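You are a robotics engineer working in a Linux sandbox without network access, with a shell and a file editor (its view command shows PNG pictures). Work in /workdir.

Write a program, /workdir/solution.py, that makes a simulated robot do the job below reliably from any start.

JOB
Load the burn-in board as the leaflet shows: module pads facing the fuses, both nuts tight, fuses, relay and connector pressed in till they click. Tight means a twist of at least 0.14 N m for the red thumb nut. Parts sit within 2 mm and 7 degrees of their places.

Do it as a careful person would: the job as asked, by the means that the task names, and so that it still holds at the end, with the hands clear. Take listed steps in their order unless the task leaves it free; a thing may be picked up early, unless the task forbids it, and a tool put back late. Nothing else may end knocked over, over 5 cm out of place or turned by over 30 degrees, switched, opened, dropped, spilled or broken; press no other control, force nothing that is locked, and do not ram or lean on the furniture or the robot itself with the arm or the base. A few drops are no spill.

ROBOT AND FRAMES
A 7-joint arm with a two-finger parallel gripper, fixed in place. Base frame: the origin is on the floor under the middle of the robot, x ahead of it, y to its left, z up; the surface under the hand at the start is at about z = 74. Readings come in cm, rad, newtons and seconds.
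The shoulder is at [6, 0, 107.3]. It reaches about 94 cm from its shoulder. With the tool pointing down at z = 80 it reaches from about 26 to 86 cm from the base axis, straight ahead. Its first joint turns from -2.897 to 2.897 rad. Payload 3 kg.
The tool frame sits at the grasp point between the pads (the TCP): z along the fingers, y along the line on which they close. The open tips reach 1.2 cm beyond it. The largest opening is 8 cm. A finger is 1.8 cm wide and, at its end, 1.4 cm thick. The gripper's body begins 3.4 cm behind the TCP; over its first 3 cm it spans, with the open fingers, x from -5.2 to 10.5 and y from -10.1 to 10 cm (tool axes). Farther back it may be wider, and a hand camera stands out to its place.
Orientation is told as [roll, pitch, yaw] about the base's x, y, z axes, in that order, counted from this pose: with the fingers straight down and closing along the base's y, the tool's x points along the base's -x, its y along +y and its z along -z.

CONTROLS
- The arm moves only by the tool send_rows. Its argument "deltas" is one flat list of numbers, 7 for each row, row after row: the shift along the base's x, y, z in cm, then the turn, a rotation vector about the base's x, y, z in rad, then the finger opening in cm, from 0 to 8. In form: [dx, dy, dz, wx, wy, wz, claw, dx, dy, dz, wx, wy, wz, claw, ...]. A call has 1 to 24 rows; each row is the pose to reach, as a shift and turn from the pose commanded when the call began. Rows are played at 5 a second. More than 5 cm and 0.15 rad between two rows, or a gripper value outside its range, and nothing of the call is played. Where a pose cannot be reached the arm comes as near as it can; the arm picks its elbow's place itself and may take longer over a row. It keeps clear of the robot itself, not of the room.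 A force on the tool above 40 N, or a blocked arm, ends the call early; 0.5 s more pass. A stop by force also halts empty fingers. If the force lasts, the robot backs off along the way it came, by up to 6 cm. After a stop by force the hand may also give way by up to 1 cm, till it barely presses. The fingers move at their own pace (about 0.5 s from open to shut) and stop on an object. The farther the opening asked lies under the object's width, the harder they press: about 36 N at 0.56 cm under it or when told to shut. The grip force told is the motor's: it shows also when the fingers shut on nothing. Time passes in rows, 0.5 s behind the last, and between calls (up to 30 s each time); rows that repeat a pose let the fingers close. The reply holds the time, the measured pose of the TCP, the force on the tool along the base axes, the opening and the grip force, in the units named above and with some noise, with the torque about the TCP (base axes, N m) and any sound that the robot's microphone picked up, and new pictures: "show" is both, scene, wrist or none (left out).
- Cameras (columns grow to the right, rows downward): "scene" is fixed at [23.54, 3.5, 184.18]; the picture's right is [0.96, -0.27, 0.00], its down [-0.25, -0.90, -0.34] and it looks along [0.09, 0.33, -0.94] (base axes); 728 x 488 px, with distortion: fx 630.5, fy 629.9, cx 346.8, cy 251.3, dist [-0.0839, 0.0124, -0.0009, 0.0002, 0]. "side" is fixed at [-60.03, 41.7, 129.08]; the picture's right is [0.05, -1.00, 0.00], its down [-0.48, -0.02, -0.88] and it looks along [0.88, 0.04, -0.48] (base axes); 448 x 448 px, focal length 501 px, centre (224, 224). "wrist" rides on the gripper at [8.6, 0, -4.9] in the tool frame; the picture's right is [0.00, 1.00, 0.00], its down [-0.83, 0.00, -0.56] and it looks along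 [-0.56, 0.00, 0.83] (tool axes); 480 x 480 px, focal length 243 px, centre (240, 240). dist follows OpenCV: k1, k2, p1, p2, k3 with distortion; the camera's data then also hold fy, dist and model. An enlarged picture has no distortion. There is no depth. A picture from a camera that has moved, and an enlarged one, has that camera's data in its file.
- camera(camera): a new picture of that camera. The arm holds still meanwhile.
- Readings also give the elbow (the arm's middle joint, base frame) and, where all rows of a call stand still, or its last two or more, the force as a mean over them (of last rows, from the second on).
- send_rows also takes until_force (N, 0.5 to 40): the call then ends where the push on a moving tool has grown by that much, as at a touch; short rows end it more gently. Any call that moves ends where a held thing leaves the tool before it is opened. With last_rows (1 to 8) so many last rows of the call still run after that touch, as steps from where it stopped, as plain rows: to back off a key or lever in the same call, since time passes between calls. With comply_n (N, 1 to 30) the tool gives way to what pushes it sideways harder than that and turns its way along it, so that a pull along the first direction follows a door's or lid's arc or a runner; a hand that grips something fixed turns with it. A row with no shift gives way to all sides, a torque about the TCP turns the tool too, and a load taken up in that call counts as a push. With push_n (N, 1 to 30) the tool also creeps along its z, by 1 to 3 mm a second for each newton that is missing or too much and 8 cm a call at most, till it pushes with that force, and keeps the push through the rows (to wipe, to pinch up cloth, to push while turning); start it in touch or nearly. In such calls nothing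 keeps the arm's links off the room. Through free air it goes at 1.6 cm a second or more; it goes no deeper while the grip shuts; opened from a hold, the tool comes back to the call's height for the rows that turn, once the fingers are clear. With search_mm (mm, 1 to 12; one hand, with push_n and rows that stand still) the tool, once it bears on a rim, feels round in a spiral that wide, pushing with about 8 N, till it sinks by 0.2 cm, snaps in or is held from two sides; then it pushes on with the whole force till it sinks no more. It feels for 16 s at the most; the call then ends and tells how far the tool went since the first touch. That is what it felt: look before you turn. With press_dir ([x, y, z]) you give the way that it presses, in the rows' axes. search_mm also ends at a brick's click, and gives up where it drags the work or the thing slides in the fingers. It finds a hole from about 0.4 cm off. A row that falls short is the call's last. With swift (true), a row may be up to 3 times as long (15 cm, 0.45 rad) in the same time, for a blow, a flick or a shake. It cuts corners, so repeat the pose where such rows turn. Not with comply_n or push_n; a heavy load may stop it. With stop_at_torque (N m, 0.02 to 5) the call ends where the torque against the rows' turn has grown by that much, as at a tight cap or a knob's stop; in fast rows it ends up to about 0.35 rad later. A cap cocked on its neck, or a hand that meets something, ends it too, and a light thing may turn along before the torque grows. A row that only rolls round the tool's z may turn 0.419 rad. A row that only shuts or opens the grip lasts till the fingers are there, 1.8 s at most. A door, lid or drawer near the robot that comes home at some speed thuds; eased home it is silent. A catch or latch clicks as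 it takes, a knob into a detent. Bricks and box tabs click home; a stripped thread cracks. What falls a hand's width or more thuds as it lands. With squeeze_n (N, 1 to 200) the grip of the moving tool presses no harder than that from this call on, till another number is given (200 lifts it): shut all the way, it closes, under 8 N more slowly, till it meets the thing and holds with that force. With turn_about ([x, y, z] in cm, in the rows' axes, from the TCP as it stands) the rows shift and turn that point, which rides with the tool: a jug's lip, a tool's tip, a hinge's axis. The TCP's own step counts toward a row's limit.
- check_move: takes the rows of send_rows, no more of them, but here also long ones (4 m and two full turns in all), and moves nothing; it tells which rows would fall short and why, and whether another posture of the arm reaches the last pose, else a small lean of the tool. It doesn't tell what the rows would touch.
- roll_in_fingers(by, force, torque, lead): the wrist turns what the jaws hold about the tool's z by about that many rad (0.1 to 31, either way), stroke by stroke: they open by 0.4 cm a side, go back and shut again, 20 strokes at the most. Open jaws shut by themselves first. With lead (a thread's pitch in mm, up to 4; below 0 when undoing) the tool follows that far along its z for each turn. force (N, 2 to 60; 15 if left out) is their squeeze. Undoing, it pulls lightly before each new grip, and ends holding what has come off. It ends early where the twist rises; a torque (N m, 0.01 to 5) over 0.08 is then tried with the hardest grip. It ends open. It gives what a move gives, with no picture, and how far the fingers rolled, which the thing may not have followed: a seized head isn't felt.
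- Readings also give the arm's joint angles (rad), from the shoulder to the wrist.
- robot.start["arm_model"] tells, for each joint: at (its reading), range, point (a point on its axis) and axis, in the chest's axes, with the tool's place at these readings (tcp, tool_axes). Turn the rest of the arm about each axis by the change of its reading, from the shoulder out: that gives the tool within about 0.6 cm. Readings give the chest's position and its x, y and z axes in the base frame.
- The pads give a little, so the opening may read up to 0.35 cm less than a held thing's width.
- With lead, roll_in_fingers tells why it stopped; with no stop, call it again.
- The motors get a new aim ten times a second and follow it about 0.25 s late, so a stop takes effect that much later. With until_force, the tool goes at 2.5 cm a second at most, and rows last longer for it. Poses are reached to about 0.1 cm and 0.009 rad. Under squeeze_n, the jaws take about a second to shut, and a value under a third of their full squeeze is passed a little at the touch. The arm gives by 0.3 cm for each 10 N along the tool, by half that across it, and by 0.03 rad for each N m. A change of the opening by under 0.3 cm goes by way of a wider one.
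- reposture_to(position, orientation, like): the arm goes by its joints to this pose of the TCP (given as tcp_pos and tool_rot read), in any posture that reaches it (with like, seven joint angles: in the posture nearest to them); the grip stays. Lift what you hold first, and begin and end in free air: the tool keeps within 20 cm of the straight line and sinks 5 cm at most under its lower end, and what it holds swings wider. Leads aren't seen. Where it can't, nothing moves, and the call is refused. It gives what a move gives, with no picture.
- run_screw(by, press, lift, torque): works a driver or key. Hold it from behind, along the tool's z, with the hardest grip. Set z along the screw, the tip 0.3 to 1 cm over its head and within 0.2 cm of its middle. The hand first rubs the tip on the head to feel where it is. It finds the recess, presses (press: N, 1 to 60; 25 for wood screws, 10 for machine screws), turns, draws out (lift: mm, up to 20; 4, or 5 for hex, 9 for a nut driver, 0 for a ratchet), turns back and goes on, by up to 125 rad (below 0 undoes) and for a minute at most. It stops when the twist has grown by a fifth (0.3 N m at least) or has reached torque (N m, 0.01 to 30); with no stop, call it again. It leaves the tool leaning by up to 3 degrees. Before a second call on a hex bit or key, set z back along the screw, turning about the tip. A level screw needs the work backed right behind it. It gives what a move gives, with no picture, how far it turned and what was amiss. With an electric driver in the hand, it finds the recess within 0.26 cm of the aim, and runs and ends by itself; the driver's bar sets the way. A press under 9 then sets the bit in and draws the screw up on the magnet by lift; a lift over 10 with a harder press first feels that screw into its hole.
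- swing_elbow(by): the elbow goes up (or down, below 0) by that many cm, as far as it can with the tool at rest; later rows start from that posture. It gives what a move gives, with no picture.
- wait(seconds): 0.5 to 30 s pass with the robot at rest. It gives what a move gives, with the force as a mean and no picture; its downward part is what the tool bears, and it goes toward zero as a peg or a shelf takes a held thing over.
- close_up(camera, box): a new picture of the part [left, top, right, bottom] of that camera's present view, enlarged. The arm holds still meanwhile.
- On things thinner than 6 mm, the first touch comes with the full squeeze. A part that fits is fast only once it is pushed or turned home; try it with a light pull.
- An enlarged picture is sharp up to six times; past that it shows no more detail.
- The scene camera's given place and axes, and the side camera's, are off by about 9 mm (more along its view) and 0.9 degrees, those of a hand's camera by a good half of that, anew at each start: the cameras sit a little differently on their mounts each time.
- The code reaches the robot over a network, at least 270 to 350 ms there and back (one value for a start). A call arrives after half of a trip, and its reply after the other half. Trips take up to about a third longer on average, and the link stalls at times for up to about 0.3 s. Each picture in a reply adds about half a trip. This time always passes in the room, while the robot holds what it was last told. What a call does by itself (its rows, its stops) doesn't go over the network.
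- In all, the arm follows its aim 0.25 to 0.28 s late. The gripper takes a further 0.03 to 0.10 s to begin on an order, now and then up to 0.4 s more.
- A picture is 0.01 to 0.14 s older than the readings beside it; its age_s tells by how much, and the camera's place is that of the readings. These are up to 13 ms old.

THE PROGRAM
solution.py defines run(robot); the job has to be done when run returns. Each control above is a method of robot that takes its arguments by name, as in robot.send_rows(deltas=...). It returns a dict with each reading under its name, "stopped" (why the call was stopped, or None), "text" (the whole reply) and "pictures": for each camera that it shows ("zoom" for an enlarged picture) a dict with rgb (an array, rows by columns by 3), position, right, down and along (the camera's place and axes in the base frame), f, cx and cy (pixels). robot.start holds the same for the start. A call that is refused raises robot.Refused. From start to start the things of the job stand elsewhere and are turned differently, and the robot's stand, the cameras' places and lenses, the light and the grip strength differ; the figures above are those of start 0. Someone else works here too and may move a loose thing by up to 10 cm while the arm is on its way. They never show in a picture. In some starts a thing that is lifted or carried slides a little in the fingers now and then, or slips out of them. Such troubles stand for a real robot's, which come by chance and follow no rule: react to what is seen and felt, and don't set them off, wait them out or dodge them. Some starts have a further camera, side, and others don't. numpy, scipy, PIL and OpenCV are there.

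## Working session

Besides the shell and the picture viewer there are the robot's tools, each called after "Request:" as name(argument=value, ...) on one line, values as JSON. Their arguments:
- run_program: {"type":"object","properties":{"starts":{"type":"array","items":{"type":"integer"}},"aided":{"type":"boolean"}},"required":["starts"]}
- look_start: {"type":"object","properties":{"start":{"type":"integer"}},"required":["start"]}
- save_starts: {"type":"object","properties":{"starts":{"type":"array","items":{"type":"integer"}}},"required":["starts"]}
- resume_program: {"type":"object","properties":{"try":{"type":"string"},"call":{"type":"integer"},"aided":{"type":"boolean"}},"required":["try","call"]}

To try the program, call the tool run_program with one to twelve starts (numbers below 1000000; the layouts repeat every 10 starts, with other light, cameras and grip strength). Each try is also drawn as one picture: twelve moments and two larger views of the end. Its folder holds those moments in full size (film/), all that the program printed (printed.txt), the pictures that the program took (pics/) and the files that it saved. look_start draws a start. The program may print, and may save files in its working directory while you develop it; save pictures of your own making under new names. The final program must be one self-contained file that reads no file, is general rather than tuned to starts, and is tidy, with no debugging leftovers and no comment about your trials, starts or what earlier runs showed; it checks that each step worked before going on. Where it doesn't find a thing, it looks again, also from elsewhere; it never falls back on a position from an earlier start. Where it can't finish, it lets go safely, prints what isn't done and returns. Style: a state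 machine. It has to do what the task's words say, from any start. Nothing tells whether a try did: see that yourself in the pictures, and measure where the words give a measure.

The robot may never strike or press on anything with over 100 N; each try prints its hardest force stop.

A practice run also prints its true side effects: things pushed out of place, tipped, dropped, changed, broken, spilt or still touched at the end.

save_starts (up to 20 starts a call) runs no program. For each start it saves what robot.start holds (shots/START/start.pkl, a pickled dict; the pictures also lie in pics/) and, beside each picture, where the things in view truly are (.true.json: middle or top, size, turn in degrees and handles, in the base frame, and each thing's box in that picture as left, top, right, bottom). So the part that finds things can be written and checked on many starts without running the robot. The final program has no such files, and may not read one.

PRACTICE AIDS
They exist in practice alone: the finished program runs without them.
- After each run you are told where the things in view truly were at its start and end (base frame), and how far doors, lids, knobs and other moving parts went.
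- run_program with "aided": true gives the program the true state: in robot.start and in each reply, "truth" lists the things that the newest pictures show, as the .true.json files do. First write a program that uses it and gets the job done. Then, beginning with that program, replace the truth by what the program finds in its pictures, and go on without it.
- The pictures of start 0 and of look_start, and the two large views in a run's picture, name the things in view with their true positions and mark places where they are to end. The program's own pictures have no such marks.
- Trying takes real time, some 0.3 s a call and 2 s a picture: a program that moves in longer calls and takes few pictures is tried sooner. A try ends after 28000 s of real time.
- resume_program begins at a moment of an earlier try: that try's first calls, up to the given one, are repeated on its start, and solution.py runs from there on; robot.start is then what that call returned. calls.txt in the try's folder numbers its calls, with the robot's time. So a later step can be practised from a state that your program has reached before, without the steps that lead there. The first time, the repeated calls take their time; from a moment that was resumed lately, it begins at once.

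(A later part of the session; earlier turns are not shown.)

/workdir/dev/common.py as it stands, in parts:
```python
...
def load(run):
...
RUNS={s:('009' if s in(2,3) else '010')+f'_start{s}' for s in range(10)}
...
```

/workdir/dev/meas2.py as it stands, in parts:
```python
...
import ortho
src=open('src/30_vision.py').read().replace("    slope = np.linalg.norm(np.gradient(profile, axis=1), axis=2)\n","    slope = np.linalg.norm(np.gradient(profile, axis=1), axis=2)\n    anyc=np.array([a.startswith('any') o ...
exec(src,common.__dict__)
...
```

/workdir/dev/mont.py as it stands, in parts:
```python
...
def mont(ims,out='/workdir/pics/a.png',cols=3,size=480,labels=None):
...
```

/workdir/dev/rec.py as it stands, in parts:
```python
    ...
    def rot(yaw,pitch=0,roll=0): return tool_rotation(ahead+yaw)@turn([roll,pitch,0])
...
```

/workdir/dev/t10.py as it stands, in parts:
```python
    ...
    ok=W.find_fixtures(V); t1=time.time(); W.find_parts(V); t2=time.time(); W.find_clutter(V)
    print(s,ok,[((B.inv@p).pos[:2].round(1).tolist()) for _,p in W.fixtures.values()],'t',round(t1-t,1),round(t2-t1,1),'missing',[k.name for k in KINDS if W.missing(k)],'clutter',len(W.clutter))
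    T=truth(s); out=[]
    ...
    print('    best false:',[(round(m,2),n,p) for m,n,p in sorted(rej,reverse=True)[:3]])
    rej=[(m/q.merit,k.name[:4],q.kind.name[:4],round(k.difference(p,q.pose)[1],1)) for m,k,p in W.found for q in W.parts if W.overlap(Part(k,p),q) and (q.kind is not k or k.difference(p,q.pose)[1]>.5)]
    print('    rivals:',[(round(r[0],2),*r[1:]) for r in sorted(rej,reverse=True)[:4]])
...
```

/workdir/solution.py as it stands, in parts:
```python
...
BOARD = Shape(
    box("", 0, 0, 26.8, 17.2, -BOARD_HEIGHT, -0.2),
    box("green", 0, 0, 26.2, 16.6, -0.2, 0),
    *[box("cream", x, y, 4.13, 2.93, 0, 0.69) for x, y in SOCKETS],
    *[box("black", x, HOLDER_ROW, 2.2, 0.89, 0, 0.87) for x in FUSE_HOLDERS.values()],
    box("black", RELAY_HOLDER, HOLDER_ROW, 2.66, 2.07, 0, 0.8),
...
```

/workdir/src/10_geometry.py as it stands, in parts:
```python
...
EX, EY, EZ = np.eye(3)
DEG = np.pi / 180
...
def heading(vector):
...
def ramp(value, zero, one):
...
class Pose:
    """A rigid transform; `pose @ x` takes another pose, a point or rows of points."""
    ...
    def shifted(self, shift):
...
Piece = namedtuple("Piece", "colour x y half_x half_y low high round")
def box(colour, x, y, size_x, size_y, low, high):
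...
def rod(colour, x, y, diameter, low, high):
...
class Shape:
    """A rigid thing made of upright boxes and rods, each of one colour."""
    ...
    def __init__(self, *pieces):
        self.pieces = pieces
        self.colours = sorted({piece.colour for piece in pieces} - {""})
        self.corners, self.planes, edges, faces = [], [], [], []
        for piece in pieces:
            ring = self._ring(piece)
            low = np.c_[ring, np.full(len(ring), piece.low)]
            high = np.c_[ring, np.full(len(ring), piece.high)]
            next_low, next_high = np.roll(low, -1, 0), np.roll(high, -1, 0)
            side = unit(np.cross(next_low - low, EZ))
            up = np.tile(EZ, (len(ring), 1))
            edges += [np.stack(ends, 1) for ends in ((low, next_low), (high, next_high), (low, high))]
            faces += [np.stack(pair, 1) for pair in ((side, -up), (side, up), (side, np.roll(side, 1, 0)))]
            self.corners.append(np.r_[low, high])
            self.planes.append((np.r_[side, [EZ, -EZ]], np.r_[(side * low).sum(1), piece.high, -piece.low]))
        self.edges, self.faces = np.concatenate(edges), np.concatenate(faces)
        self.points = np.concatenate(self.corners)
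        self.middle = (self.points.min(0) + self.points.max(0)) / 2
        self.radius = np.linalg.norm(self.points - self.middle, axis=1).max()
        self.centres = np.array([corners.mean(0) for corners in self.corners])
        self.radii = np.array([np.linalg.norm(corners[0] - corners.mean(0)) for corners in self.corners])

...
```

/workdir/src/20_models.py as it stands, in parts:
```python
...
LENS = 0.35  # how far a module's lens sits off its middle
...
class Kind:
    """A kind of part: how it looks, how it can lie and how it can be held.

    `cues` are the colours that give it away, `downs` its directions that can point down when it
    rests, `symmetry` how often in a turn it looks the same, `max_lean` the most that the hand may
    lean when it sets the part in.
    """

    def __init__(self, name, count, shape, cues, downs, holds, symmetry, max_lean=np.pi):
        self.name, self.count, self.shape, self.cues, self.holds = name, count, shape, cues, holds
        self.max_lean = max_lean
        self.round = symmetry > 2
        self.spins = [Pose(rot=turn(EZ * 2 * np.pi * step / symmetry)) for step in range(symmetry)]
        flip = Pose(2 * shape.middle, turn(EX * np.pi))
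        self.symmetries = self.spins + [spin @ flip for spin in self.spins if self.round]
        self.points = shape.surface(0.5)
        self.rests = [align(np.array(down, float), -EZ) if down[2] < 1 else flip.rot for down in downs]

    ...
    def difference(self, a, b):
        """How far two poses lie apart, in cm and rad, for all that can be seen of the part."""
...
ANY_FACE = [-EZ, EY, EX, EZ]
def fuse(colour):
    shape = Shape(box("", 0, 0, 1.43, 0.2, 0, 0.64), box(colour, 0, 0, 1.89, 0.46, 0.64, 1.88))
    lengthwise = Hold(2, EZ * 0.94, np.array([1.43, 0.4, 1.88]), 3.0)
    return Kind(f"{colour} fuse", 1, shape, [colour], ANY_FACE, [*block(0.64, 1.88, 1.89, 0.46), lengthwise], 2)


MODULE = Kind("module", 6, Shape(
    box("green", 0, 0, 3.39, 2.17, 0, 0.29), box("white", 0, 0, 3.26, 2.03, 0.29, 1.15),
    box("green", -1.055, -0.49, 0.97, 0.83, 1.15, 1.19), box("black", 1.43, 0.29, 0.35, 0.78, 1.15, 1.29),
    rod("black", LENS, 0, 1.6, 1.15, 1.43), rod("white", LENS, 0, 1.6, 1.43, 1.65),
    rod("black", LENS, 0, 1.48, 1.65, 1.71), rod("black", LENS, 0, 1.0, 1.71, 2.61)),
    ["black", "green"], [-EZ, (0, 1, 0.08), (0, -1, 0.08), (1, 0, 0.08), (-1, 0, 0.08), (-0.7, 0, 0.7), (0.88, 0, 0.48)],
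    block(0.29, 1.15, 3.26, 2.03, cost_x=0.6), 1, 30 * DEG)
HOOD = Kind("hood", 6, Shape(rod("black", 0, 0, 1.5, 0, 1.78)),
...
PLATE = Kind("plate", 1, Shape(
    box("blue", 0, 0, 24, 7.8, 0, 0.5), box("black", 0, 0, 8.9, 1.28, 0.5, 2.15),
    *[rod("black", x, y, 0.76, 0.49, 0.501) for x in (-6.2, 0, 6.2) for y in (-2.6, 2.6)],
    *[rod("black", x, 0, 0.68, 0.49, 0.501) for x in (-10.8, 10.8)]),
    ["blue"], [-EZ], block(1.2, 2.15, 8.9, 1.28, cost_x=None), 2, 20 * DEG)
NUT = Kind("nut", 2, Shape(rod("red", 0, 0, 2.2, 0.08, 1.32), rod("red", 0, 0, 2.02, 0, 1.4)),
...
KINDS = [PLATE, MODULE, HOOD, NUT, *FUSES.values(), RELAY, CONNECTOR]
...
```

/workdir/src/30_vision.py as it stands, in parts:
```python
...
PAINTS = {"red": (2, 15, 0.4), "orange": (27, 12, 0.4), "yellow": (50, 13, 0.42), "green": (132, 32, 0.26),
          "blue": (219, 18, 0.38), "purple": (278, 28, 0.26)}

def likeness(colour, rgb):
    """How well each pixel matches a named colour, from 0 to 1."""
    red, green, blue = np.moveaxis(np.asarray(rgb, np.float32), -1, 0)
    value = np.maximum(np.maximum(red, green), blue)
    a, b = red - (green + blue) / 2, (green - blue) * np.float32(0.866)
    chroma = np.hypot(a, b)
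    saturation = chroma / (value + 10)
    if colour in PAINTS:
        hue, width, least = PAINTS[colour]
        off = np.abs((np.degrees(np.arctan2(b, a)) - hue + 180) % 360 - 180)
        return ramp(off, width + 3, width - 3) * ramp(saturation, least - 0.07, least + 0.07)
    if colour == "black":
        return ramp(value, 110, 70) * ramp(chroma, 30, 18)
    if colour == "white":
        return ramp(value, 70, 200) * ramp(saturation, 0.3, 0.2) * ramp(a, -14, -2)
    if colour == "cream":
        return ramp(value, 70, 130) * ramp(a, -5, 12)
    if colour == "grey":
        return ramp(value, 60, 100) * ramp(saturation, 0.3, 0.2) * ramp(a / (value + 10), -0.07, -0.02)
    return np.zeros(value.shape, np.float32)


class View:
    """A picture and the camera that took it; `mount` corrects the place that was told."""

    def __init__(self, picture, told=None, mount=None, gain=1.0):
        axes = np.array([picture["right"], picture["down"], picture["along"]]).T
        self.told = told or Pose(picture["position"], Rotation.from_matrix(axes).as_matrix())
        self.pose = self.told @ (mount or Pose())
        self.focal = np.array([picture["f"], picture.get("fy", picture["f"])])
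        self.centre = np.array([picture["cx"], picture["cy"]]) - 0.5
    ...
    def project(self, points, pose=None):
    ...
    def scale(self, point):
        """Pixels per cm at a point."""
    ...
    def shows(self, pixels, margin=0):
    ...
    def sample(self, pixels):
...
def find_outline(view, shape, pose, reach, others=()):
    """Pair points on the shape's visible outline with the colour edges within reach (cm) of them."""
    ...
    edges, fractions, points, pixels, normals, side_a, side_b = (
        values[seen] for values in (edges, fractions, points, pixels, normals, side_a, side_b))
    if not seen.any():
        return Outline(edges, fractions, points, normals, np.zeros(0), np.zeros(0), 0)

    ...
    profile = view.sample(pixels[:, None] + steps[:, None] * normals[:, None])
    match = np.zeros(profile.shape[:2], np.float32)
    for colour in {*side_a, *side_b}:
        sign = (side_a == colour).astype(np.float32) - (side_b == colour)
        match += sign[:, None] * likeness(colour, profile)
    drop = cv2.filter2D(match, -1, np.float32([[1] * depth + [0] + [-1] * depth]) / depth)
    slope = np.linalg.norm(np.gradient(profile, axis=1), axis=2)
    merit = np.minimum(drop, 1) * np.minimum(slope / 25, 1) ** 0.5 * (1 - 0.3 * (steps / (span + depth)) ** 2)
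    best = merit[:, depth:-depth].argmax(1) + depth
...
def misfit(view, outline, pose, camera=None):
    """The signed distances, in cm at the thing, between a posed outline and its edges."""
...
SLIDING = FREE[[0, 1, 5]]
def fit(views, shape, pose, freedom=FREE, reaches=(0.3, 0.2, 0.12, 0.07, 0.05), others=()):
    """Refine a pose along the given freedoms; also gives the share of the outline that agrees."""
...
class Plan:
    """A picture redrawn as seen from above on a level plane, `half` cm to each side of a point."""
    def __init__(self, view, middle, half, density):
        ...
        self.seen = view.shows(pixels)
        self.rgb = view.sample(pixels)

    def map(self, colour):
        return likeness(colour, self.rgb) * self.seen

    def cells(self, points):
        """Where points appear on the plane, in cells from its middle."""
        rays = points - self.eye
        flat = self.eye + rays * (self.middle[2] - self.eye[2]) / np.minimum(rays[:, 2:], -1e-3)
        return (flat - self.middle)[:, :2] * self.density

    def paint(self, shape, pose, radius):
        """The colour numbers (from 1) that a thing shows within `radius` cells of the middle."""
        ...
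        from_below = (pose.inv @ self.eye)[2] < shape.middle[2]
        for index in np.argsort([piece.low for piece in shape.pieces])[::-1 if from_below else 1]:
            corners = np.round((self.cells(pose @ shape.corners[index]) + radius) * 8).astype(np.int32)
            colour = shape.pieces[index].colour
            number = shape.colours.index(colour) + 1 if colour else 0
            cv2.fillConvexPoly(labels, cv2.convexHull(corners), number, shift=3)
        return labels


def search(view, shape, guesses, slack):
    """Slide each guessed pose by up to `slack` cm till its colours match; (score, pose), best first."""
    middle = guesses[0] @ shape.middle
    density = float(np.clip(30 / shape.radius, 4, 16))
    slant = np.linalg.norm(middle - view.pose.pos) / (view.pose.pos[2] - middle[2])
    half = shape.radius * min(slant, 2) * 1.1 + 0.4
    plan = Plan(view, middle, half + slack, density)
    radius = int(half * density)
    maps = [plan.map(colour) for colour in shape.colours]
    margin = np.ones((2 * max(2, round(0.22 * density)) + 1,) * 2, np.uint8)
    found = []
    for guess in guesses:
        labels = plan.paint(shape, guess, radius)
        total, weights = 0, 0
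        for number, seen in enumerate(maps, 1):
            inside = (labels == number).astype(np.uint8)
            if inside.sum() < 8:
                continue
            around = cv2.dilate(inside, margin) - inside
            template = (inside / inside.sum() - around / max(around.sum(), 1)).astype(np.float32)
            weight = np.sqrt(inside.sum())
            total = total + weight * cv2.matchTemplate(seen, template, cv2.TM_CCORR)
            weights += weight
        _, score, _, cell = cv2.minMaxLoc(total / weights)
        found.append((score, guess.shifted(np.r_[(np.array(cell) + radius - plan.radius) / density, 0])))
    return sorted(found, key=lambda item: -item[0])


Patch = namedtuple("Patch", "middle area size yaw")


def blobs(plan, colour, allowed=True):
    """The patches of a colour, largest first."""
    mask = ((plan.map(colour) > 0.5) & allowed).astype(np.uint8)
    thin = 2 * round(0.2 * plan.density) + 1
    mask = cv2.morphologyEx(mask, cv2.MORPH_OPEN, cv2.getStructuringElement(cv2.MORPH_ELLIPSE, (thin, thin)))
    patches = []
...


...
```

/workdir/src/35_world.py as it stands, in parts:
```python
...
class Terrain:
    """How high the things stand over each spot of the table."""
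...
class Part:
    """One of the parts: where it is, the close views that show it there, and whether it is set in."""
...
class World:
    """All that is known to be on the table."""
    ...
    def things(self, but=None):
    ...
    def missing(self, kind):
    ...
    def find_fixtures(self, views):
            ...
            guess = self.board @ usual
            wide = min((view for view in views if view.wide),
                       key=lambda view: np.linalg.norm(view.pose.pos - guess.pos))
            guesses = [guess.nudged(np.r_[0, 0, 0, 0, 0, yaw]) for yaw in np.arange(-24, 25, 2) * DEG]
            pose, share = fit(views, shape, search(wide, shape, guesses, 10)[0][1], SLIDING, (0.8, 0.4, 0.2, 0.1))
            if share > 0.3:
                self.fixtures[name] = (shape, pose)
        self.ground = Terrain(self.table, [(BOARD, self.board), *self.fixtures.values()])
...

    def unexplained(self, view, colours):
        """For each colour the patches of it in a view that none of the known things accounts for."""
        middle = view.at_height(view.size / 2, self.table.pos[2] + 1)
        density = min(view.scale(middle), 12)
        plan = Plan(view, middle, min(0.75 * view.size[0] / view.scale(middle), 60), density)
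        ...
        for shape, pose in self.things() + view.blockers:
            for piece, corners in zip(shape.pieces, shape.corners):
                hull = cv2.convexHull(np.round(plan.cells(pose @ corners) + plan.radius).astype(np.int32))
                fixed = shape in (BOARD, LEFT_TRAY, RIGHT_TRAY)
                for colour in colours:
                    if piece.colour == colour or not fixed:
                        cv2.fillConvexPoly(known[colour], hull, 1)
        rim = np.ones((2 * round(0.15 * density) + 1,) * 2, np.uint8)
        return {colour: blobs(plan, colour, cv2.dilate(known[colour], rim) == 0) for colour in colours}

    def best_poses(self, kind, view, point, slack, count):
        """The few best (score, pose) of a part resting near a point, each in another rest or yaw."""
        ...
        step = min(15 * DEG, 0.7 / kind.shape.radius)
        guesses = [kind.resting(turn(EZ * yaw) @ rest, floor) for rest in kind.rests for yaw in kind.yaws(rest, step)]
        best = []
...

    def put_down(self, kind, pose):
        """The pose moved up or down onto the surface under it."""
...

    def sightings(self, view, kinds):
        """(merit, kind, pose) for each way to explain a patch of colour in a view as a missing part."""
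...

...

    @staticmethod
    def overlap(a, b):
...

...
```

```bash
cd /workdir; cat > dev/t11.py <<'EOF'
from common import *
import json
def truth(s):
    T={}
    for f in glob.glob(f'shots/{s}/pics/*true.json')+glob.glob(f'shots/{s+10}/pics/*true.json'):
        for t in json.load(open(f))['things']: T[tuple(t['centre'])]=t
    return list(T.values())
if __name__=='__main__':
  ims=[]
  for s in (1,3,4):
    V,B,M,D=load(RUNS[s]); V=[v for v in V if v.tag=='tile']
    for t in [t for t in truth(s) if 'module' in t['name']][:3]+[t for t in truth(s) if 'fuse' in t['name']][:1]:
        c=np.array(t['centre']); v=min(V,key=lambda v:np.abs(v.project(c)-240).max()); u=v.project(c).astype(int)
        crop=cv2.getRectSubPix(v.rgb,(80,80),tuple(map(float,u)))
        mp=np.stack([likeness('white',crop),likeness('green',crop),likeness('black',crop)],-1)*255
        ims+=[np.clip(crop,0,255).astype('u1'),mp.astype('u1')]
  mont(ims,cols=8,size=220)
EOF
python3 dev/t11.py
```

```text
(no output)
```

View /workdir/pics/a.png

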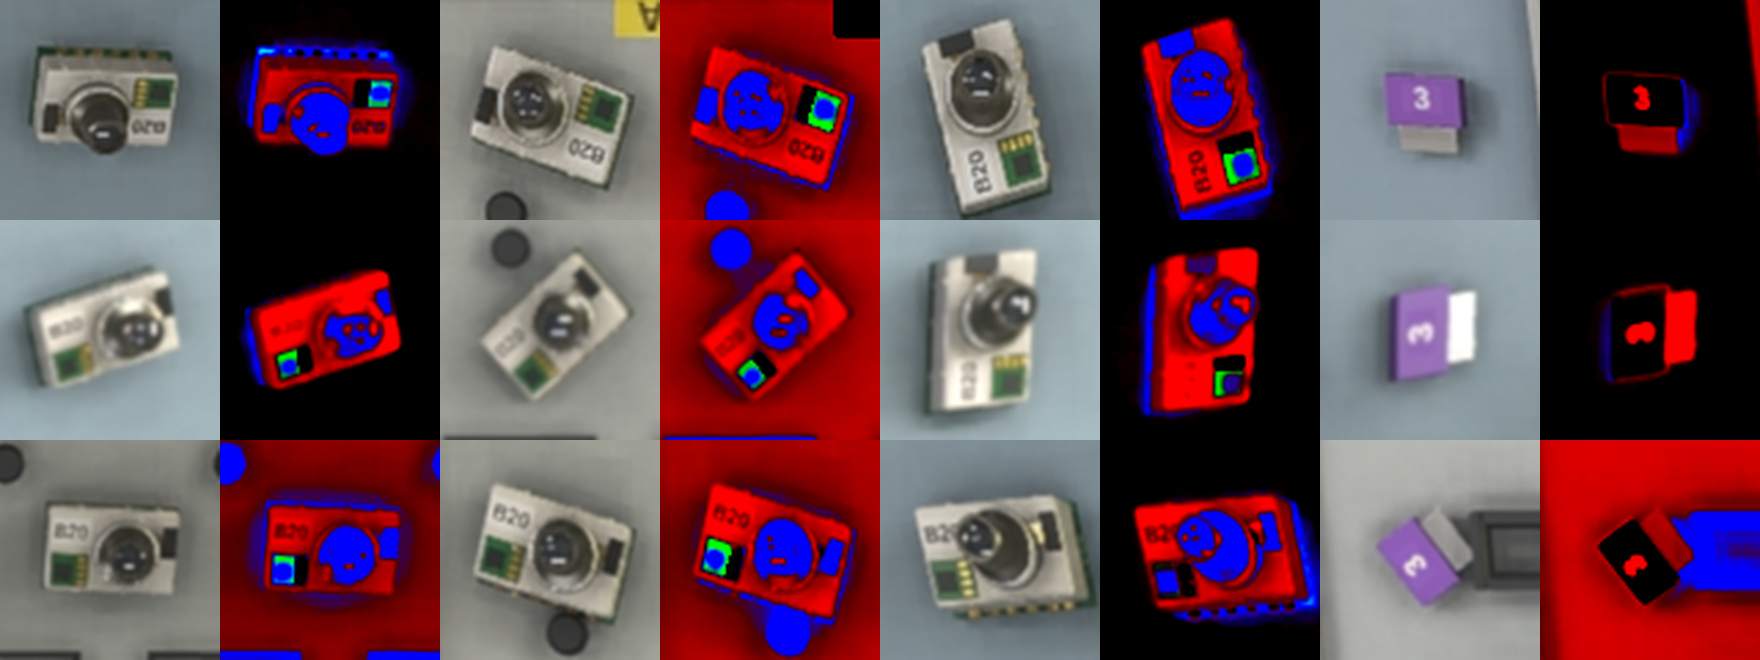

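```bash
cd /workdir; python3 - <<'EOF'
s=open('src/30_vision.py').read()
a=s.index("def likeness("); b=s.index("class View:")
s=s[:a]+'''class Colours:
    """Tells how well pixels match a named colour, from 0 to 1."""

    def __init__(self, rgb):
        red, green, blue = np.moveaxis(np.asarray(rgb, np.float32), -1, 0)
        self.value = np.maximum(np.maximum(red, green), blue)
        self.warmth = red - (green + blue) / 2
        self.chroma, self.hue = cv2.cartToPolar(self.warmth, (green - blue) * np.float32(0.866), angleInDegrees=True)
        self.saturation = self.chroma / (self.value + 10)

    def like(self, colour):
        if colour in PAINTS:
            hue, width, least = PAINTS[colour]
            off = np.abs(np.abs(self.hue - (hue + 180) % 360) - 180)
            return ramp(off, width + 3, width - 3) * ramp(self.saturation, least - 0.07, least + 0.07)
        if colour == "black":
            return ramp(self.value, 110, 70) * ramp(self.chroma, 30, 18)
        if colour == "dark green":
            return np.maximum(self.like("green"), ramp(self.value, 85, 55) * ramp(self.chroma, 30, 18))
        if colour in ("white", "metal"):
            return ramp(self.value, 70, 200) * ramp(self.saturation, 0.3, 0.2) * ramp(self.warmth, -14, -2)
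        if colour == "cream":
            return ramp(self.value, 70, 130) * ramp(self.warmth, -5, 12)
        return np.zeros(self.value.shape, np.float32)


'''+s[b:]
s=s.replace('''    match = np.zeros(profile.shape[:2], np.float32)
''','''    colours = Colours(profile)
    match = np.zeros(profile.shape[:2], np.float32)
''').replace("likeness(colour, profile)","colours.like(colour)")
s=s.replace('''    merit = np.minimum(drop, 1)''','''    shiny = (side_a == "metal") | (side_b == "metal")
    drop[shiny] = np.maximum(drop[shiny], np.minimum(slope[shiny] / 40, 0.5))
    merit = np.minimum(drop, 1)''')
s=s.replace("""        self.rgb = view.sample(pixels)

    def map(self, colour):
        return likeness(colour, self.rgb) * self.seen
""","""        self.colours = Colours(view.sample(pixels))

    def map(self, colour):
        return self.colours.like(colour) * self.seen
""")
open('src/30_vision.py','w').write(s)
s=open('src/20_models.py').read()
s=s.replace('box("", 0, 0, 1.43, 0.2, 0, 0.64)','box("metal", 0, 0, 1.43, 0.2, 0, 0.64)').replace('box("green", 0, 0, 3.39','box("dark green", 0, 0, 3.39').replace('box("green", -1.055','box("dark green", -1.055')
s=s.replace('[colour], ANY_FACE,','[colour], [EY, EX, EZ, -EZ],')
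s=s.replace("""rests, `symmetry` how often in a turn it looks the same, `max_lean` the most that the hand may
    lean when it sets the part in.
""","""rests (the usual one first), `symmetry` how often in a turn it looks the same, `max_lean` the
    most that the hand may lean when it sets the part in, `contrast` how well it usually stands out.
""").replace("symmetry, max_lean=np.pi):","symmetry, max_lean=np.pi, contrast=0.8):").replace("        self.max_lean = max_lean\n","        self.max_lean, self.contrast = max_lean, contrast\n").replace("1, 30 * DEG)","1, 30 * DEG, 0.45)").replace("2, 20 * DEG)","2, 20 * DEG, 0.6)").replace("lengthwise], 2)","lengthwise], 2,\n                contrast=0.6)")
open('src/20_models.py','w').write(s)
s=open('src/35_world.py').read()
s=s.replace("def best_poses(self, kind, view, point, slack, count):","def best_poses(self, kind, rests, view, point, slack, count):").replace("for rest in kind.rests for yaw","for rest in rests for yaw")
a=s.index("    def sightings("); b=s.index("    @staticmethod")
s=s[:a]+'''    def sightings(self, view, kinds, rests):
        """(merit, part) for each way to explain a patch of colour in a view as a missing part."""
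        kinds = [kind for kind in kinds if self.missing(kind) and view.wide == (kind is PLATE)]
        patches = self.unexplained(view, {cue for kind in kinds for cue in kind.cues[:rests]}) if kinds else {}
        for kind in kinds:
            area = np.pi * kind.shape.radius ** 2
            for patch in (patch for cue in kind.cues[:rests] for patch in patches[cue]):
                if not area / 30 < patch.area < area * 2.5 or not view.shows(view.project(patch.middle), 15):
                    continue
                poses = self.best_poses(kind, kind.rests[:rests], view, patch.middle, 1 + 0.4 * kind.shape.radius, 3)
                for score, pose in poses:
                    if score > max(0.4 * kind.contrast, 0.8 * poses[0][0]):
                        pose, share = fit([view], kind.shape, self.put_down(kind, pose), SLIDING,
                                          (0.5, 0.25, 0.12), self.things())
                        yield score * share / kind.contrast, Part(kind, pose)

    def find_parts(self, views):
        """Add the missing parts that the views show: first those that plainly rest as usual."""
        for kinds, rests, least in (([PLATE], 1, 0.3), (KINDS, 1, 0.75), (KINDS, None, 0.5), (KINDS, None, 0.35)):
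            found = [sighting for view in views for sighting in self.sightings(view, kinds, rests)]
            for merit, part in sorted(found, key=lambda sighting: -sighting[0]):
                part.merit = merit
                if merit > least and self.missing(part.kind) and not any(self.overlap(part, old) for old in self.parts):
                    self.parts.append(part)
            self.found = getattr(self, "found", []) + [(m, p.kind, p.pose) for m, p in found]

'''+s[b:]
s=s.replace("density = min(view.scale(middle), 12)","density = min(view.scale(middle), 10)")
s=s.replace("""            wide = min((view for view in views if view.wide),
                       key=lambda view: np.linalg.norm(view.pose.pos - guess.pos))
""","")
s=s.replace("""            pose, share = fit(views, shape, search(wide, shape, guesses, 10)[0][1], SLIDING, (0.8, 0.4, 0.2, 0.1))
            if share > 0.3:
""","""            starts = [search(view, shape, guesses, 10)[0][1] for view in views if view.wide]
            fits = [fit(views, shape, start, SLIDING, (2, 1, 0.5, 0.25, 0.12)) for start in starts]
            pose, share = max(fits, key=lambda result: result[1])
            self.shares = getattr(self, "shares", []) + [[round(f[1], 2) for f in fits]]
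            if share > 0.25:
""")
open('src/35_world.py','w').write(s)
s=open('dev/t10.py').read().replace("print(s,ok,","print(s,W.shares,").replace("round(k.difference(p,q.pose)[1],1)","round(float(k.difference(p,q.pose)[1]),1)")
open('dev/t10.py','w').write(s)
EOF
python3 -m cProfile -s tottime dev/t10.py "[1,3]" | head -30
```

```text
         695446 function calls (678724 primitive calls) in 1.088 seconds

   Ordered by: internal time

   ncalls  tottime  percall  cumtime  percall filename:lineno(function)
    91/88    0.073    0.001    0.078    0.001 {built-in method _imp.create_dynamic}
      502    0.072    0.000    0.072    0.000 {built-in method marshal.loads}
      671    0.036    0.000    0.036    0.000 {method 'astype' of 'numpy.ndarray' objects}
       65    0.031    0.000    0.031    0.000 {built-in method builtins.compile}
       19    0.028    0.001    0.064    0.003 30_vision.py:37(__init__)
    91/62    0.021    0.000    0.276    0.004 {built-in method _imp.exec_dynamic}
     1097    0.021    0.000    0.030    0.000 _index_tricks_impl.py:344(__getitem__)
     1000    0.016    0.000    0.016    0.000 {built-in method _io.open_code}
  754/716    0.015    0.000    0.074    0.000 {built-in method builtins.__build_class__}
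       32    0.015    0.000    0.127    0.004 10_geometry.py:100(__init__)
     2745    0.015    0.000    0.015    0.000 {built-in method posix.stat}
      997    0.015    0.000    0.015    0.000 {method 'read' of '_io.BufferedReader' objects}
      642    0.014    0.000    0.019    0.000 numeric.py:1219(roll)
    50754    0.013    0.000    0.013    0.000 {built-in method builtins.isinstance}
      249    0.013    0.000    0.013    0.000 {built-in method builtins.eval}
73333/72014    0.012    0.000    0.012    0.000 {built-in method builtins.len}
     1149    0.012    0.000    0.049    0.000 <frozen importlib._bootstrap_external>:1621(find_spec)
  699/112    0.012    0.000    0.032    0.000 _parser.py:511(_parse)
        2    0.010    0.005    0.010    0.005 {built-in method _pickle.load}
     1316    0.010    0.000    0.011    0.000 shape_base.py:380(stack)
 1289/112    0.009    0.000    0.022    0.000 _compiler.py:37(_compile)
     6063    0.009    0.000    0.015    0.000 <frozen importlib._bootstrap_external>:131(_path_join)
     1108    0.008    0.000    0.008    0.000 {method 'findall' of 're.Pattern' objects}
     1824    0.008    0.000    0.008    0.000 {method 'sub' of 're.Pattern' objects}
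    35171    0.008    0.000    0.008    0.000 {method 'append' of 'list' objects}
```

```bash
cd /workdir; python3 dev/t10.py "[1]" 2>&1 | tail -5
```

```text
            ~~~~^^^^^^^^^
  File "/workdir/dev/common.py", line 51, in load
    g=TABLE_COLOUR/np.median(pl.rgb[m],0)
                             ^^^^^^
AttributeError: 'Plan' object has no attribute 'rgb'
```

```bash
cd /workdir; sed -i 's/np.median(pl.rgb\[m\],0)/np.median(V[0].sample(V[0].project(pl.points))[m],0)/' dev/common.py; python3 -m cProfile -s tottime dev/t10.py "[1,3]" | head -28
```

```text
1 [[0.98, 0.05], [0.11, 0.83], [0.83, 0.15]] [[-25.5, -1.5], [28.8, -1.5], [-1.1, 17.3]] t 3.1 31.6 missing ['module', 'relay'] clutter 9
    pla:0.92/e1.0 mod:1.03 mod:0.85 mod:0.57 hoo:1.16 hoo:1.15 hoo:1.14 hoo:1.14 hoo:1.12 hoo:1.10 nut:0.98 nut:0.82 pur:0.96L ora:0.93L red:0.90L con:0.76L
    best false: [(0.36, 'conn', [-43.0, 11.0]), (0.34, 'conn', [-44.0, 7.0]), (0.29, 'hood', [-38.0, 13.0])]
    rivals: [(0.74, 'hood', 'modu', 0.0), (0.51, 'hood', 'modu', 0.0), (0.5, 'conn', 'conn', 3.1), (0.47, 'conn', 'conn', 1.6)]
3 [[0.94, 0.15], [0.16, 0.91], [0.43, 0.88]] [[-25.5, -1.5], [29.0, -1.3], [6.8, 17.5]] t 3.2 33.5 missing ['module'] clutter 8
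    pla:0.95/e0.5 mod:0.86 mod:0.73 mod:0.37L hoo:1.11 hoo:1.06 hoo:0.96 hoo:0.91 hoo:0.84 hoo:1.09L nut:0.92 nut:0.51/e0.4L pur:1.08L ora:0.99L red:0.71L rel:1.05 con:0.86
    best false: [(0.38, 'hood', [-21.0, -2.0]), (0.38, 'hood', [-21.0, -2.0]), (0.34, 'red ', [-42.0, 27.0])]
    rivals: [(0.99, 'nut', 'nut', 1.6), (0.99, 'nut', 'nut', 1.6), (0.83, 'red ', 'red ', 1.6), (0.83, 'hood', 'modu', 1.5)]
         9262110 function calls (9244717 primitive calls) in 74.266 seconds

   Ordered by: internal time

   ncalls  tottime  percall  cumtime  percall filename:lineno(function)
    34343   37.767    0.001   37.767    0.001 {matchTemplate}
   465790    4.421    0.000    4.421    0.000 {method 'reduce' of 'numpy.ufunc' objects}
      285    2.936    0.010   51.402    0.180 30_vision.py:213(search)
   308541    2.334    0.000    2.553    0.000 10_geometry.py:57(__matmul__)
    79160    2.315    0.000    8.158    0.000 10_geometry.py:153(cast)
    32223    1.880    0.000    3.410    0.000 10_geometry.py:144(entry)
    99944    1.809    0.000    1.809    0.000 30_vision.py:195(cells)
    12888    1.305    0.000    6.287    0.000 30_vision.py:201(paint)
    26753    1.237    0.000    2.121    0.000 30_vision.py:49(project)
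    43813    1.097    0.000    1.453    0.000 _index_tricks_impl.py:344(__getitem__)
    34627    0.896    0.000    0.896    0.000 {dilate}
   148479    0.893    0.000    1.340    0.000 10_geometry.py:62(inv)
     8775    0.736    0.000   10.943    0.001 30_vision.py:76(cast)
     1755    0.679    0.000   13.477    0.008 30_vision.py:90(find_outline)
   177302    0.661    0.000    0.950    0.000 numeric.py:324(full)
```

```bash
cd /workdir; python3 - <<'EOF'
s=open('src/30_vision.py').read()
a=s.index("def search("); b=s.index("Patch = ")
s=s[:a]+'''def search(view, shape, guesses, slack):
    """Slide each guessed pose by up to `slack` cm till its colours match; (score, pose), best first."""
    middle = guesses[0] @ shape.middle
    density = float(np.clip(24 / shape.radius, 3, 14))
    slant = np.linalg.norm(middle - view.pose.pos) / (view.pose.pos[2] - middle[2])
    radius = int((shape.radius * np.clip(slant, 1, 2) * 1.1 + 0.4) * density)
    plan = Plan(view, middle, radius / density + slack, density)
    size, shifts = cv2.getOptimalDFTSize(2 * plan.radius + 1), 2 * (plan.radius - radius) + 1

    def spectrum(image):
        return cv2.dft(cv2.copyMakeBorder(image.astype(np.float32), 0, size - len(image), 0, size - len(image), 0))

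    maps = [spectrum(plan.map(colour)) for colour in shape.colours]
    margin = np.ones((2 * max(2, round(0.22 * density)) + 1,) * 2, np.uint8)
    found = []
    for guess in guesses:
        labels = plan.paint(shape, guess, radius)
        total, weights = np.zeros((size, size), np.float32), 1e-6
        for number, seen in enumerate(maps, 1):
            inside = (labels == number).astype(np.uint8)
            count = cv2.countNonZero(inside)
            if count >= 8:
                around = cv2.dilate(inside, margin) - inside
                template = (inside / count - around / max(cv2.countNonZero(around), 1)) * count ** 0.5
                total += cv2.mulSpectrums(seen, spectrum(template), 0, conjB=True)
                weights += count ** 0.5
        scores = cv2.idft(total, flags=cv2.DFT_REAL_OUTPUT | cv2.DFT_SCALE)[:shifts, :shifts] / weights
        _, score, _, cell = cv2.minMaxLoc(scores)
        found.append((score, guess.shifted(np.r_[(np.array(cell) + radius - plan.radius) / density, 0])))
    return sorted(found, key=lambda item: -item[0])


'''+s[b:]
s=s.replace("""        for index in np.argsort([piece.low for piece in shape.pieces])[::-1 if from_below else 1]:
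            corners = np.round((self.cells(pose @ shape.corners[index]) + radius) * 8).astype(np.int32)
            colour = shape.pieces[index].colour
            number = shape.colours.index(colour) + 1 if colour else 0
            cv2.fillConvexPoly(labels, cv2.convexHull(corners), number, shift=3)
""","""        hulls = list(zip(shape.pieces, self.hulls(shape, pose, radius)))
        for piece, hull in sorted(hulls, key=lambda item: item[0].low, reverse=bool(from_below)):
            cv2.fillConvexPoly(labels, hull, shape.colours.index(piece.colour) + 1 if piece.colour else 0, shift=3)
""")
s=s.replace('''    def cells(self, points):
        """Where points appear on the plane, in cells from its middle."""
        rays = points - self.eye
        flat = self.eye + rays * (self.middle[2] - self.eye[2]) / np.minimum(rays[:, 2:], -1e-3)
        return (flat - self.middle)[:, :2] * self.density
''','''    def hulls(self, shape, pose, radius):
        """The outlines of a thing's pieces, in eighths of a cell, where the middle is at `radius`."""
        rays = pose @ shape.points - self.eye
        flat = self.eye + rays * (self.middle[2] - self.eye[2]) / np.minimum(rays[:, 2:], -1e-2)
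        cells = np.round(((flat - self.middle)[:, :2] * self.density + radius) * 8).astype(np.int32)
        return [cv2.convexHull(corners) for corners in np.split(cells, shape.splits)]
''')
open('src/30_vision.py','w').write(s)
s=open('src/10_geometry.py').read()
s=s.replace("        self.middle = (self.points.min(0)","        self.splits = np.cumsum([len(corners) for corners in self.corners])[:-1]\n        self.middle = (self.points.min(0)")
open('src/10_geometry.py','w').write(s)
s=open('src/35_world.py').read()
s=s.replace("""            for piece, corners in zip(shape.pieces, shape.corners):
                hull = cv2.convexHull(np.round(plan.cells(pose @ corners) + plan.radius).astype(np.int32))
                fixed = shape in (BOARD, LEFT_TRAY, RIGHT_TRAY)
                for colour in colours:
                    if piece.colour == colour or not fixed:
                        cv2.fillConvexPoly(known[colour], hull, 1)
""","""            for piece, hull in zip(shape.pieces, plan.hulls(shape, pose, plan.radius)):
                for colour in colours:
                    if piece.colour == colour or shape not in (BOARD, LEFT_TRAY, RIGHT_TRAY):
                        cv2.fillConvexPoly(known[colour], hull, 1, shift=3)
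""")
open('src/35_world.py','w').write(s)
s=open('dev/common.py').read()
s+='''
def world(s):
    V,B,M,D=load(RUNS[s]); W=World(B); d=pickle.load(open(f'/workdir/dev/world{s}.pkl','rb'))
    W.fixtures={n:(sh,Pose(*d['fix'][n])) for n,sh,_ in FIXTURES}; W.ground=Terrain(W.table,[(BOARD,B),*W.fixtures.values()])
    W.parts=[Part(KINDS[k],Pose(p,r)) for k,p,r in d['parts']]; W.clutter=[(Shape(Piece(*c)),Pose(p,r)) for c,p,r in d['clutter']]
    return W,V
def truth(s):
    import json
    T={}
    for f in glob.glob(f'/workdir/shots/{s}/pics/*true.json')+glob.glob(f'/workdir/shots/{s+10}/pics/*true.json'):
        for t in json.load(open(f))['things']: T[tuple(t['centre'])]=t
    return list(T.values())
def crop(v,things,point,half=2.6,size=240,reach=.12,others=()):
    u=v.project(point); h=half*v.scale(point); k=size/(2*h)
    im=np.clip(cv2.warpAffine(v.rgb,np.array([[k,0,size/2-k*u[0]],[0,k,size/2-k*u[1]]]),(size,size),flags=cv2.INTER_CUBIC),0,255).astype('u1')
    for sh,p in things:
        o=find_outline(v,sh,p,reach,others)
        if not o.expected: continue
        for q,w,r in zip((v.project(p@o.points)-u)*k+size/2,o.weights,misfit(v,o,p)): cv2.circle(im,tuple(int(round(a*8)) for a in q),9,(255,0,255) if w>.2 and abs(r)<max(.035,1.2/v.scale(point)) else (0,255,255),-1,cv2.LINE_AA,3)
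    return im
'''
open('dev/common.py','w').write(s)
EOF
cat > dev/t11.py <<'EOF'
from common import *
ims=[];lab=[]
for s in (1,3):
    W,V=world(s); W.parts=[]; V=[v for v in V if v.tag=='tile']
    for t in [t for t in truth(s) if 'module' in t['name']]:
        c=np.array(t['centre']); v=min(V,key=lambda v:np.abs(v.project(c)-240).max())
        P=W.best_poses(MODULE,MODULE.rests[:1],v,c,1.5,3); p,sh=fit([v],MODULE.shape,W.put_down(MODULE,P[0][1]),SLIDING,(.5,.25,.12),W.things())
        pa=[round(q.area,1) for q in W.unexplained(v,['black'])['black'] if np.linalg.norm(q.middle-c)<2]
        print([round(a,2) for a,_ in P],round(sh,2),(p@MODULE.shape.middle-c).round(2),round(heading(p.rot[:,0])/DEG-t['yaw'],1),pa)
        ims.append(crop(v,[(MODULE.shape,p)],c))
mont(ims,cols=6,size=240)
EOF
python3 dev/t11.py
```

```text
[0.44, 0.31, 0.25] 0.8 [ 0.02 -0.03  0.05] -0.2 [1.1, 0.1]
[0.4, 0.26, 0.2] 0.7 [ 0.05 -0.07  0.05] 0.3 [0.3, 0.2, 0.1, 0.1]
[0.5, 0.29, 0.22] 0.84 [ 0.04 -0.11  0.05] 0.1 [0.7]
[0.46, 0.29, 0.21] 0.7 [ 0.06 -0.07  0.05] 0.7 [0.3, 0.1]
[0.45, 0.32, 0.23] 0.8 [ 0.   -0.03  0.05] -0.1 [0.6, 0.1]
[0.38, 0.25, 0.2] 0.64 [ 0.04 -0.08  0.05] -0.0 [0.7]
[0.35, 0.25, 0.19] 0.5 [-0.    0.03  0.01] 0.1 []
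[0.34, 0.21, 0.2] 0.73 [-0.03  0.04  0.01] 0.3 [0.4]
[0.35, 0.25, 0.22] 0.73 [-0.01  0.08  0.01] 0.4 [0.2]
[0.43, 0.29, 0.22] 0.66 [-0.03  0.05  0.01] -0.1 [0.5, 0.5]
[0.38, 0.26, 0.25] 0.78 [-0.02 -0.04  0.01] 0.1 [1.3]
[0.49, 0.3, 0.29] 0.76 [-0.05  0.04  0.01] -1.2 [1.2]
```

View /workdir/pics/a.png

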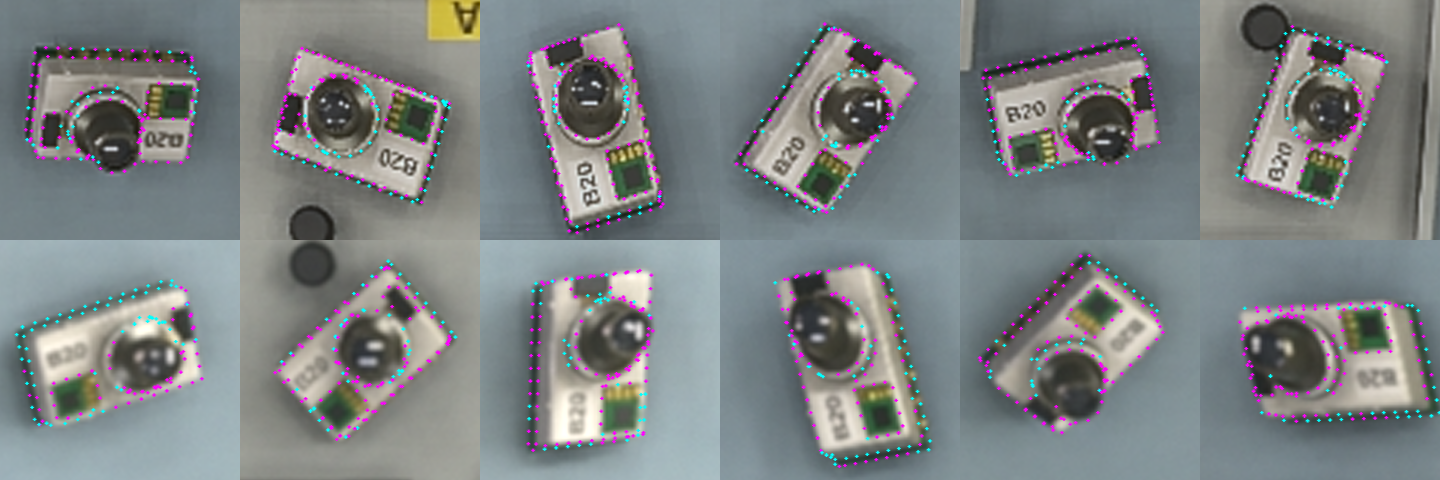

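```bash
cd /workdir; python3 - <<'EOF'
s=open('src/30_vision.py').read()
s=s.replace("    mask = ((plan.map(colour) > 0.5) & allowed).astype(np.uint8)\n","    mask = (cv2.GaussianBlur(plan.map(colour) * allowed, None, 0.15 * plan.density) > 0.4).astype(np.uint8)\n")
s=s.replace("ramp(self.value, 110, 70) * ramp(self.chroma, 30, 18)","ramp(self.value, 125, 70) * ramp(self.chroma, 30, 18)")
open('src/30_vision.py','w').write(s)
s=open('src/20_models.py').read()
s=s.replace('rod("white", LENS','rod("metal", LENS').replace('["black", "green"]','["black", "dark green"]').replace("1, 30 * DEG, 0.45)","1, 30 * DEG, 0.35)")
open('src/20_models.py','w').write(s)
s=open('src/35_world.py').read()
s=s.replace("area / 30 <","area / 45 <")
open('src/35_world.py','w').write(s)
EOF
python3 dev/t11.py; (python3 dev/t10.py "[0,1,2,3,4]" > /tmp/a.txt; cp pics/a.png pics/b.png) & python3 dev/t10.py "[5,6,7,8,9]" >/tmp/b.txt; wait; cat /tmp/a.txt /tmp/b.txt
```

```text
[0.39, 0.27, 0.24] 0.82 [ 0.03 -0.03  0.05] 0.0 [2.0, 0.9, 0.6, 0.4]
[0.36, 0.23, 0.2] 0.69 [ 0.05 -0.07  0.05] 0.3 [1.6]
[0.46, 0.27, 0.2] 0.84 [ 0.03 -0.11  0.05] -0.0 [1.8, 1.1, 0.1]
[0.42, 0.26, 0.2] 0.72 [ 0.06 -0.07  0.05] 0.3 [1.3, 0.2]
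[0.41, 0.29, 0.21] 0.84 [ 0.01 -0.03  0.05] -0.2 [2.4, 0.2]
[0.35, 0.22, 0.18] 0.64 [ 0.05 -0.08  0.05] 0.1 [1.2, 0.4, 0.1]
[0.33, 0.23, 0.19] 0.52 [0.01 0.04 0.01] -0.1 [0.8]
[0.31, 0.2, 0.19] 0.71 [-0.03  0.03  0.01] 0.3 [1.2, 0.1]
[0.33, 0.23, 0.21] 0.75 [-0.01  0.07  0.01] 0.3 [1.0]
[0.4, 0.25, 0.21] 0.66 [-0.04  0.05  0.01] -0.1 [1.7]
[0.36, 0.25, 0.24] 0.79 [-0.02 -0.05  0.01] -0.1 [1.9, 1.4]
[0.45, 0.28, 0.27] 0.77 [-0.06  0.04  0.01] -1.2 [2.0, 0.1]
0 [[0.96, 0.35], [0.15, 0.61], [0.2, 0.85]] [[-25.5, -1.5], [28.8, -1.5], [4.5, 16.7]] t 1.9 28.1 missing [] clutter 10
    pla:0.76/e1.0 mod:1.00 mod:0.85 mod:0.78 mod:0.78 mod:0.66 mod:0.61L hoo:1.03 hoo:0.99 hoo:0.99 hoo:0.94 hoo:0.89 hoo:0.80 nut:0.91 nut:0.73 pur:0.84L ora:0.93L red:1.16L rel:0.99 con:1.00
    best false: [(0.56, 'modu', [35.0, -4.0]), (0.54, 'modu', [-20.0, 8.0]), (0.48, 'modu', [35.0, -10.0])]
    rivals: [(0.74, 'modu', 'modu', 3.1), (0.73, 'hood', 'modu', 0.0), (0.67, 'purp', 'purp', 3.1), (0.64, 'hood', 'modu', 0.0)]
1 [[0.98, 0.7], [0.12, 0.82], [0.87, 0.14]] [[-25.5, -1.5], [28.8, -1.5], [-1.1, 17.3]] t 2.8 29.2 missing ['relay'] clutter 9
    pla:0.89/e1.0 mod:1.11 mod:0.97 mod:0.94 mod:0.86 mod:0.75 mod:0.69 hoo:1.06 hoo:1.06 hoo:1.05 hoo:1.03 hoo:0.99 hoo:0.89 nut:0.95 nut:0.78 pur:0.92L ora:0.88L red:0.91L con:0.78L
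    best false: [(0.6, 'hood', [35.0, 3.0]), (0.59, 'modu', [35.0, -4.0]), (0.54, 'modu', [35.0, -10.0])]
    rivals: [(0.57, 'hood', 'modu', 0.0), (0.55, 'hood', 'modu', 0.0), (0.53, 'conn', 'conn', 3.1), (0.47, 'conn', 'conn', 1.6)]
2 [[0.97, 0.37], [0.12, 0.56], [0.52, 0.22]] [[-25.5, -1.5], [28.8, -1.5], [-0.9, 18.3]] t 2.4 25.3 missing [] clutter 9
    pla:0.66/e1.0 mod:1.00 mod:0.90 mod:0.83 mod:0.80 mod:0.75 mod:0.67 hoo:1.00 hoo:0.94 hoo:0.91 hoo:0.90 hoo:0.85 hoo:0.83 nut:0.73 nut:0.67 pur:0.90L ora:0.95L red:0.98L rel:1.04 con:0.79
    best false: [(0.59, 'modu', [35.0, -4.0]), (0.54, 'modu', [20.0, 21.0]), (0.51, 'modu', [35.0, -10.0])]
    rivals: [(0.86, 'purp', 'purp', 3.1), (0.85, 'purp', 'purp', 3.1), (0.74, 'nut', 'nut', 1.6), (0.69, 'nut', 'nut', 1.6)]
3 [[0.96, 0.32], [0.12, 0.9], [0.41, 0.88]] [[-25.5, -1.5], [29.0, -1.3], [6.8, 17.5]] t 2.0 22.8 missing [] clutter 8
    pla:0.92/e0.5 mod:0.95 mod:0.82 mod:0.74 mod:0.72 mod:0.68 mod:0.67 hoo:1.03 hoo:1.02 hoo:0.97 hoo:0.87 hoo:1.04L hoo:0.73 nut:0.94 nut:0.61 pur:1.04L ora:0.97L red:0.68L rel:1.02 con:0.88
    best false: [(0.65, 'modu', [36.0, -3.0]), (0.5, 'modu', [36.0, -10.0]), (0.49, 'modu', [36.0, -10.0])]
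    rivals: [(0.88, 'red ', 'red ', 1.6), (0.86, 'nut', 'nut', 1.6), (0.84, 'red ', 'red ', 1.6), (0.82, 'nut', 'nut', 1.6)]
4 [[0.98, 0.68], [0.83, 0.83], [0.09, 0.63]] [[-25.5, -1.5], [28.5, -0.7], [-0.6, 16.3]] t 2.0 23.4 missing [] clutter 8
    pla:0.85/e1.0 mod:1.02 mod:0.86 mod:0.78 mod:0.75 mod:0.85 mod:0.76 hoo:1.06 hoo:1.02 hoo:0.94 hoo:0.84 hoo:0.82 hoo:0.43/e0.2L nut:1.00 nut:0.80 pur:0.95L ora:1.00L red:1.09L rel:0.78 con:0.87
    best false: [(0.32, 'hood', [-49.0, -22.0]), (0.32, 'hood', [-49.0, -22.0]), (0.31, 'modu', [35.0, -9.0])]
    rivals: [(1.06, 'hood', 'hood', 1.6), (0.78, 'hood', 'modu', 0.0), (0.72, 'hood', 'modu', 0.0), (0.67, 'hood', 'modu', 0.0)]
5 [[0.94, 0.41], [0.13, 0.81], [0.13, 0.07]] [[-27.7, -1.5], [28.8, -1.5]] t 2.6 61.7 missing ['hood'] clutter 16
    pla:0.76/e1.0 mod:1.11/e0.3 mod:0.82/e0.4 mod:0.73/e0.2 mod:0.70 mod:0.58L mod:0.53/e0.9L hoo:1.12 hoo:1.04 hoo:1.01 hoo:1.01 nut:0.86 nut:0.74 pur:0.90L ora:0.95L red:1.00L rel:0.85L con:0.85
    best false: [(0.49, 'modu', [-43.0, 11.0]), (0.45, 'modu', [-25.0, -23.0]), (0.4, 'modu', [35.0, -10.0])]
    rivals: [(0.84, 'rela', 'rela', 1.6), (0.84, 'rela', 'rela', 1.6), (0.82, 'rela', 'rela', 1.6), (0.81, 'modu', 'modu', 3.1)]
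6 [[0.97, 0.69], [0.29, 0.95], [0.19, 0.18]] [[-25.5, -1.5], [33.3, -0.8]] t 2.0 26.9 missing [] clutter 13
    pla:0.91/e1.3 mod:1.07 mod:1.02 mod:0.91 mod:0.91 mod:0.61 mod:0.60L hoo:1.05 hoo:1.02 hoo:1.01 hoo:0.92 hoo:0.91 hoo:0.85 nut:0.77 nut:0.56 pur:0.81L ora:1.03L red:0.92L rel:0.91 con:0.97
    best false: [(0.58, 'modu', [40.0, -9.0]), (0.55, 'modu', [1.0, 3.0]), (0.53, 'modu', [1.0, 3.0])]
    rivals: [(0.85, 'modu', 'modu', 3.1), (0.84, 'nut', 'nut', 1.6), (0.83, 'nut', 'nut', 1.6), (0.8, 'modu', 'modu', 3.1)]
7 [[0.98, 0.17], [0.7, 0.7], [0.28, 0.58]] [[-25.5, -1.5], [28.8, -1.4], [1.9, 17.7]] t 1.9 17.3 missing [] clutter 7
    pla:0.67/e1.0 mod:0.80 mod:0.73 mod:0.66 mod:0.65 mod:0.64 mod:0.63 hoo:1.10 hoo:1.05 hoo:1.01 hoo:1.01 hoo:1.00 hoo:0.94 nut:0.75 nut:0.51 pur:1.05L ora:1.02L red:0.88L rel:0.85 con:0.88
    best false: [(0.6, 'modu', [35.0, -4.0]), (0.47, 'modu', [35.0, -10.0]), (0.43, 'modu', [35.0, -4.0])]
    rivals: [(0.94, 'nut', 'nut', 1.6), (0.85, 'nut', 'nut', 1.6), (0.69, 'hood', 'modu', 0.0), (0.69, 'hood', 'modu', 0.0)]
8 [[0.95, 0.35], [0.11, 0.8], [0.08, 0.16]] [[-25.5, -1.5], [28.8, -1.4]] t 1.9 8.7 missing [] clutter 15
    pla:0.95/e1.0 mod:1.05 mod:1.04 mod:0.97 mod:0.84 mod:0.77 mod:0.77/e0.2 hoo:1.04 hoo:1.00 hoo:0.95 hoo:0.86 hoo:0.76 hoo:0.68 nut:0.92/e0.2 nut:0.56 pur:1.20L ora:0.96L red:0.91L rel:1.08 con:0.90
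    best false: [(0.35, 'hood', [-10.0, 22.0]), (0.34, 'conn', [-11.0, 20.0]), (0.32, 'conn', [-43.0, 11.0])]
    rivals: [(0.92, 'red ', 'red ', 3.1), (0.64, 'red ', 'red ', 3.1), (0.56, 'nut', 'nut', 1.6), (0.48, 'hood', 'modu', 0.0)]
9 [[0.97, 0.36], [0.12, 0.83], [0.57, 0.85]] [[-25.5, -1.5], [28.8, -1.5], [-0.3, 15.6]] t 2.4 46.8 missing [] clutter 7
    pla:0.81/e0.9 mod:1.05 mod:0.98 mod:0.84 mod:0.72 mod:0.69 mod:0.50L hoo:1.10 hoo:0.97 hoo:0.90 hoo:0.86 hoo:0.75 hoo:0.71 nut:0.79 nut:0.78 pur:0.88L ora:0.95L red:0.96L rel:0.91 con:0.90
    best false: [(0.5, 'modu', [-13.0, 4.0]), (0.5, 'modu', [-13.0, 4.0]), (0.46, 'modu', [-26.0, 8.0])]
    rivals: [(0.7, 'hood', 'hood', 1.6), (0.68, 'hood', 'modu', 0.8), (0.66, 'hood', 'hood', 1.6), (0.61, 'red ', 'red ', 3.1)]
```

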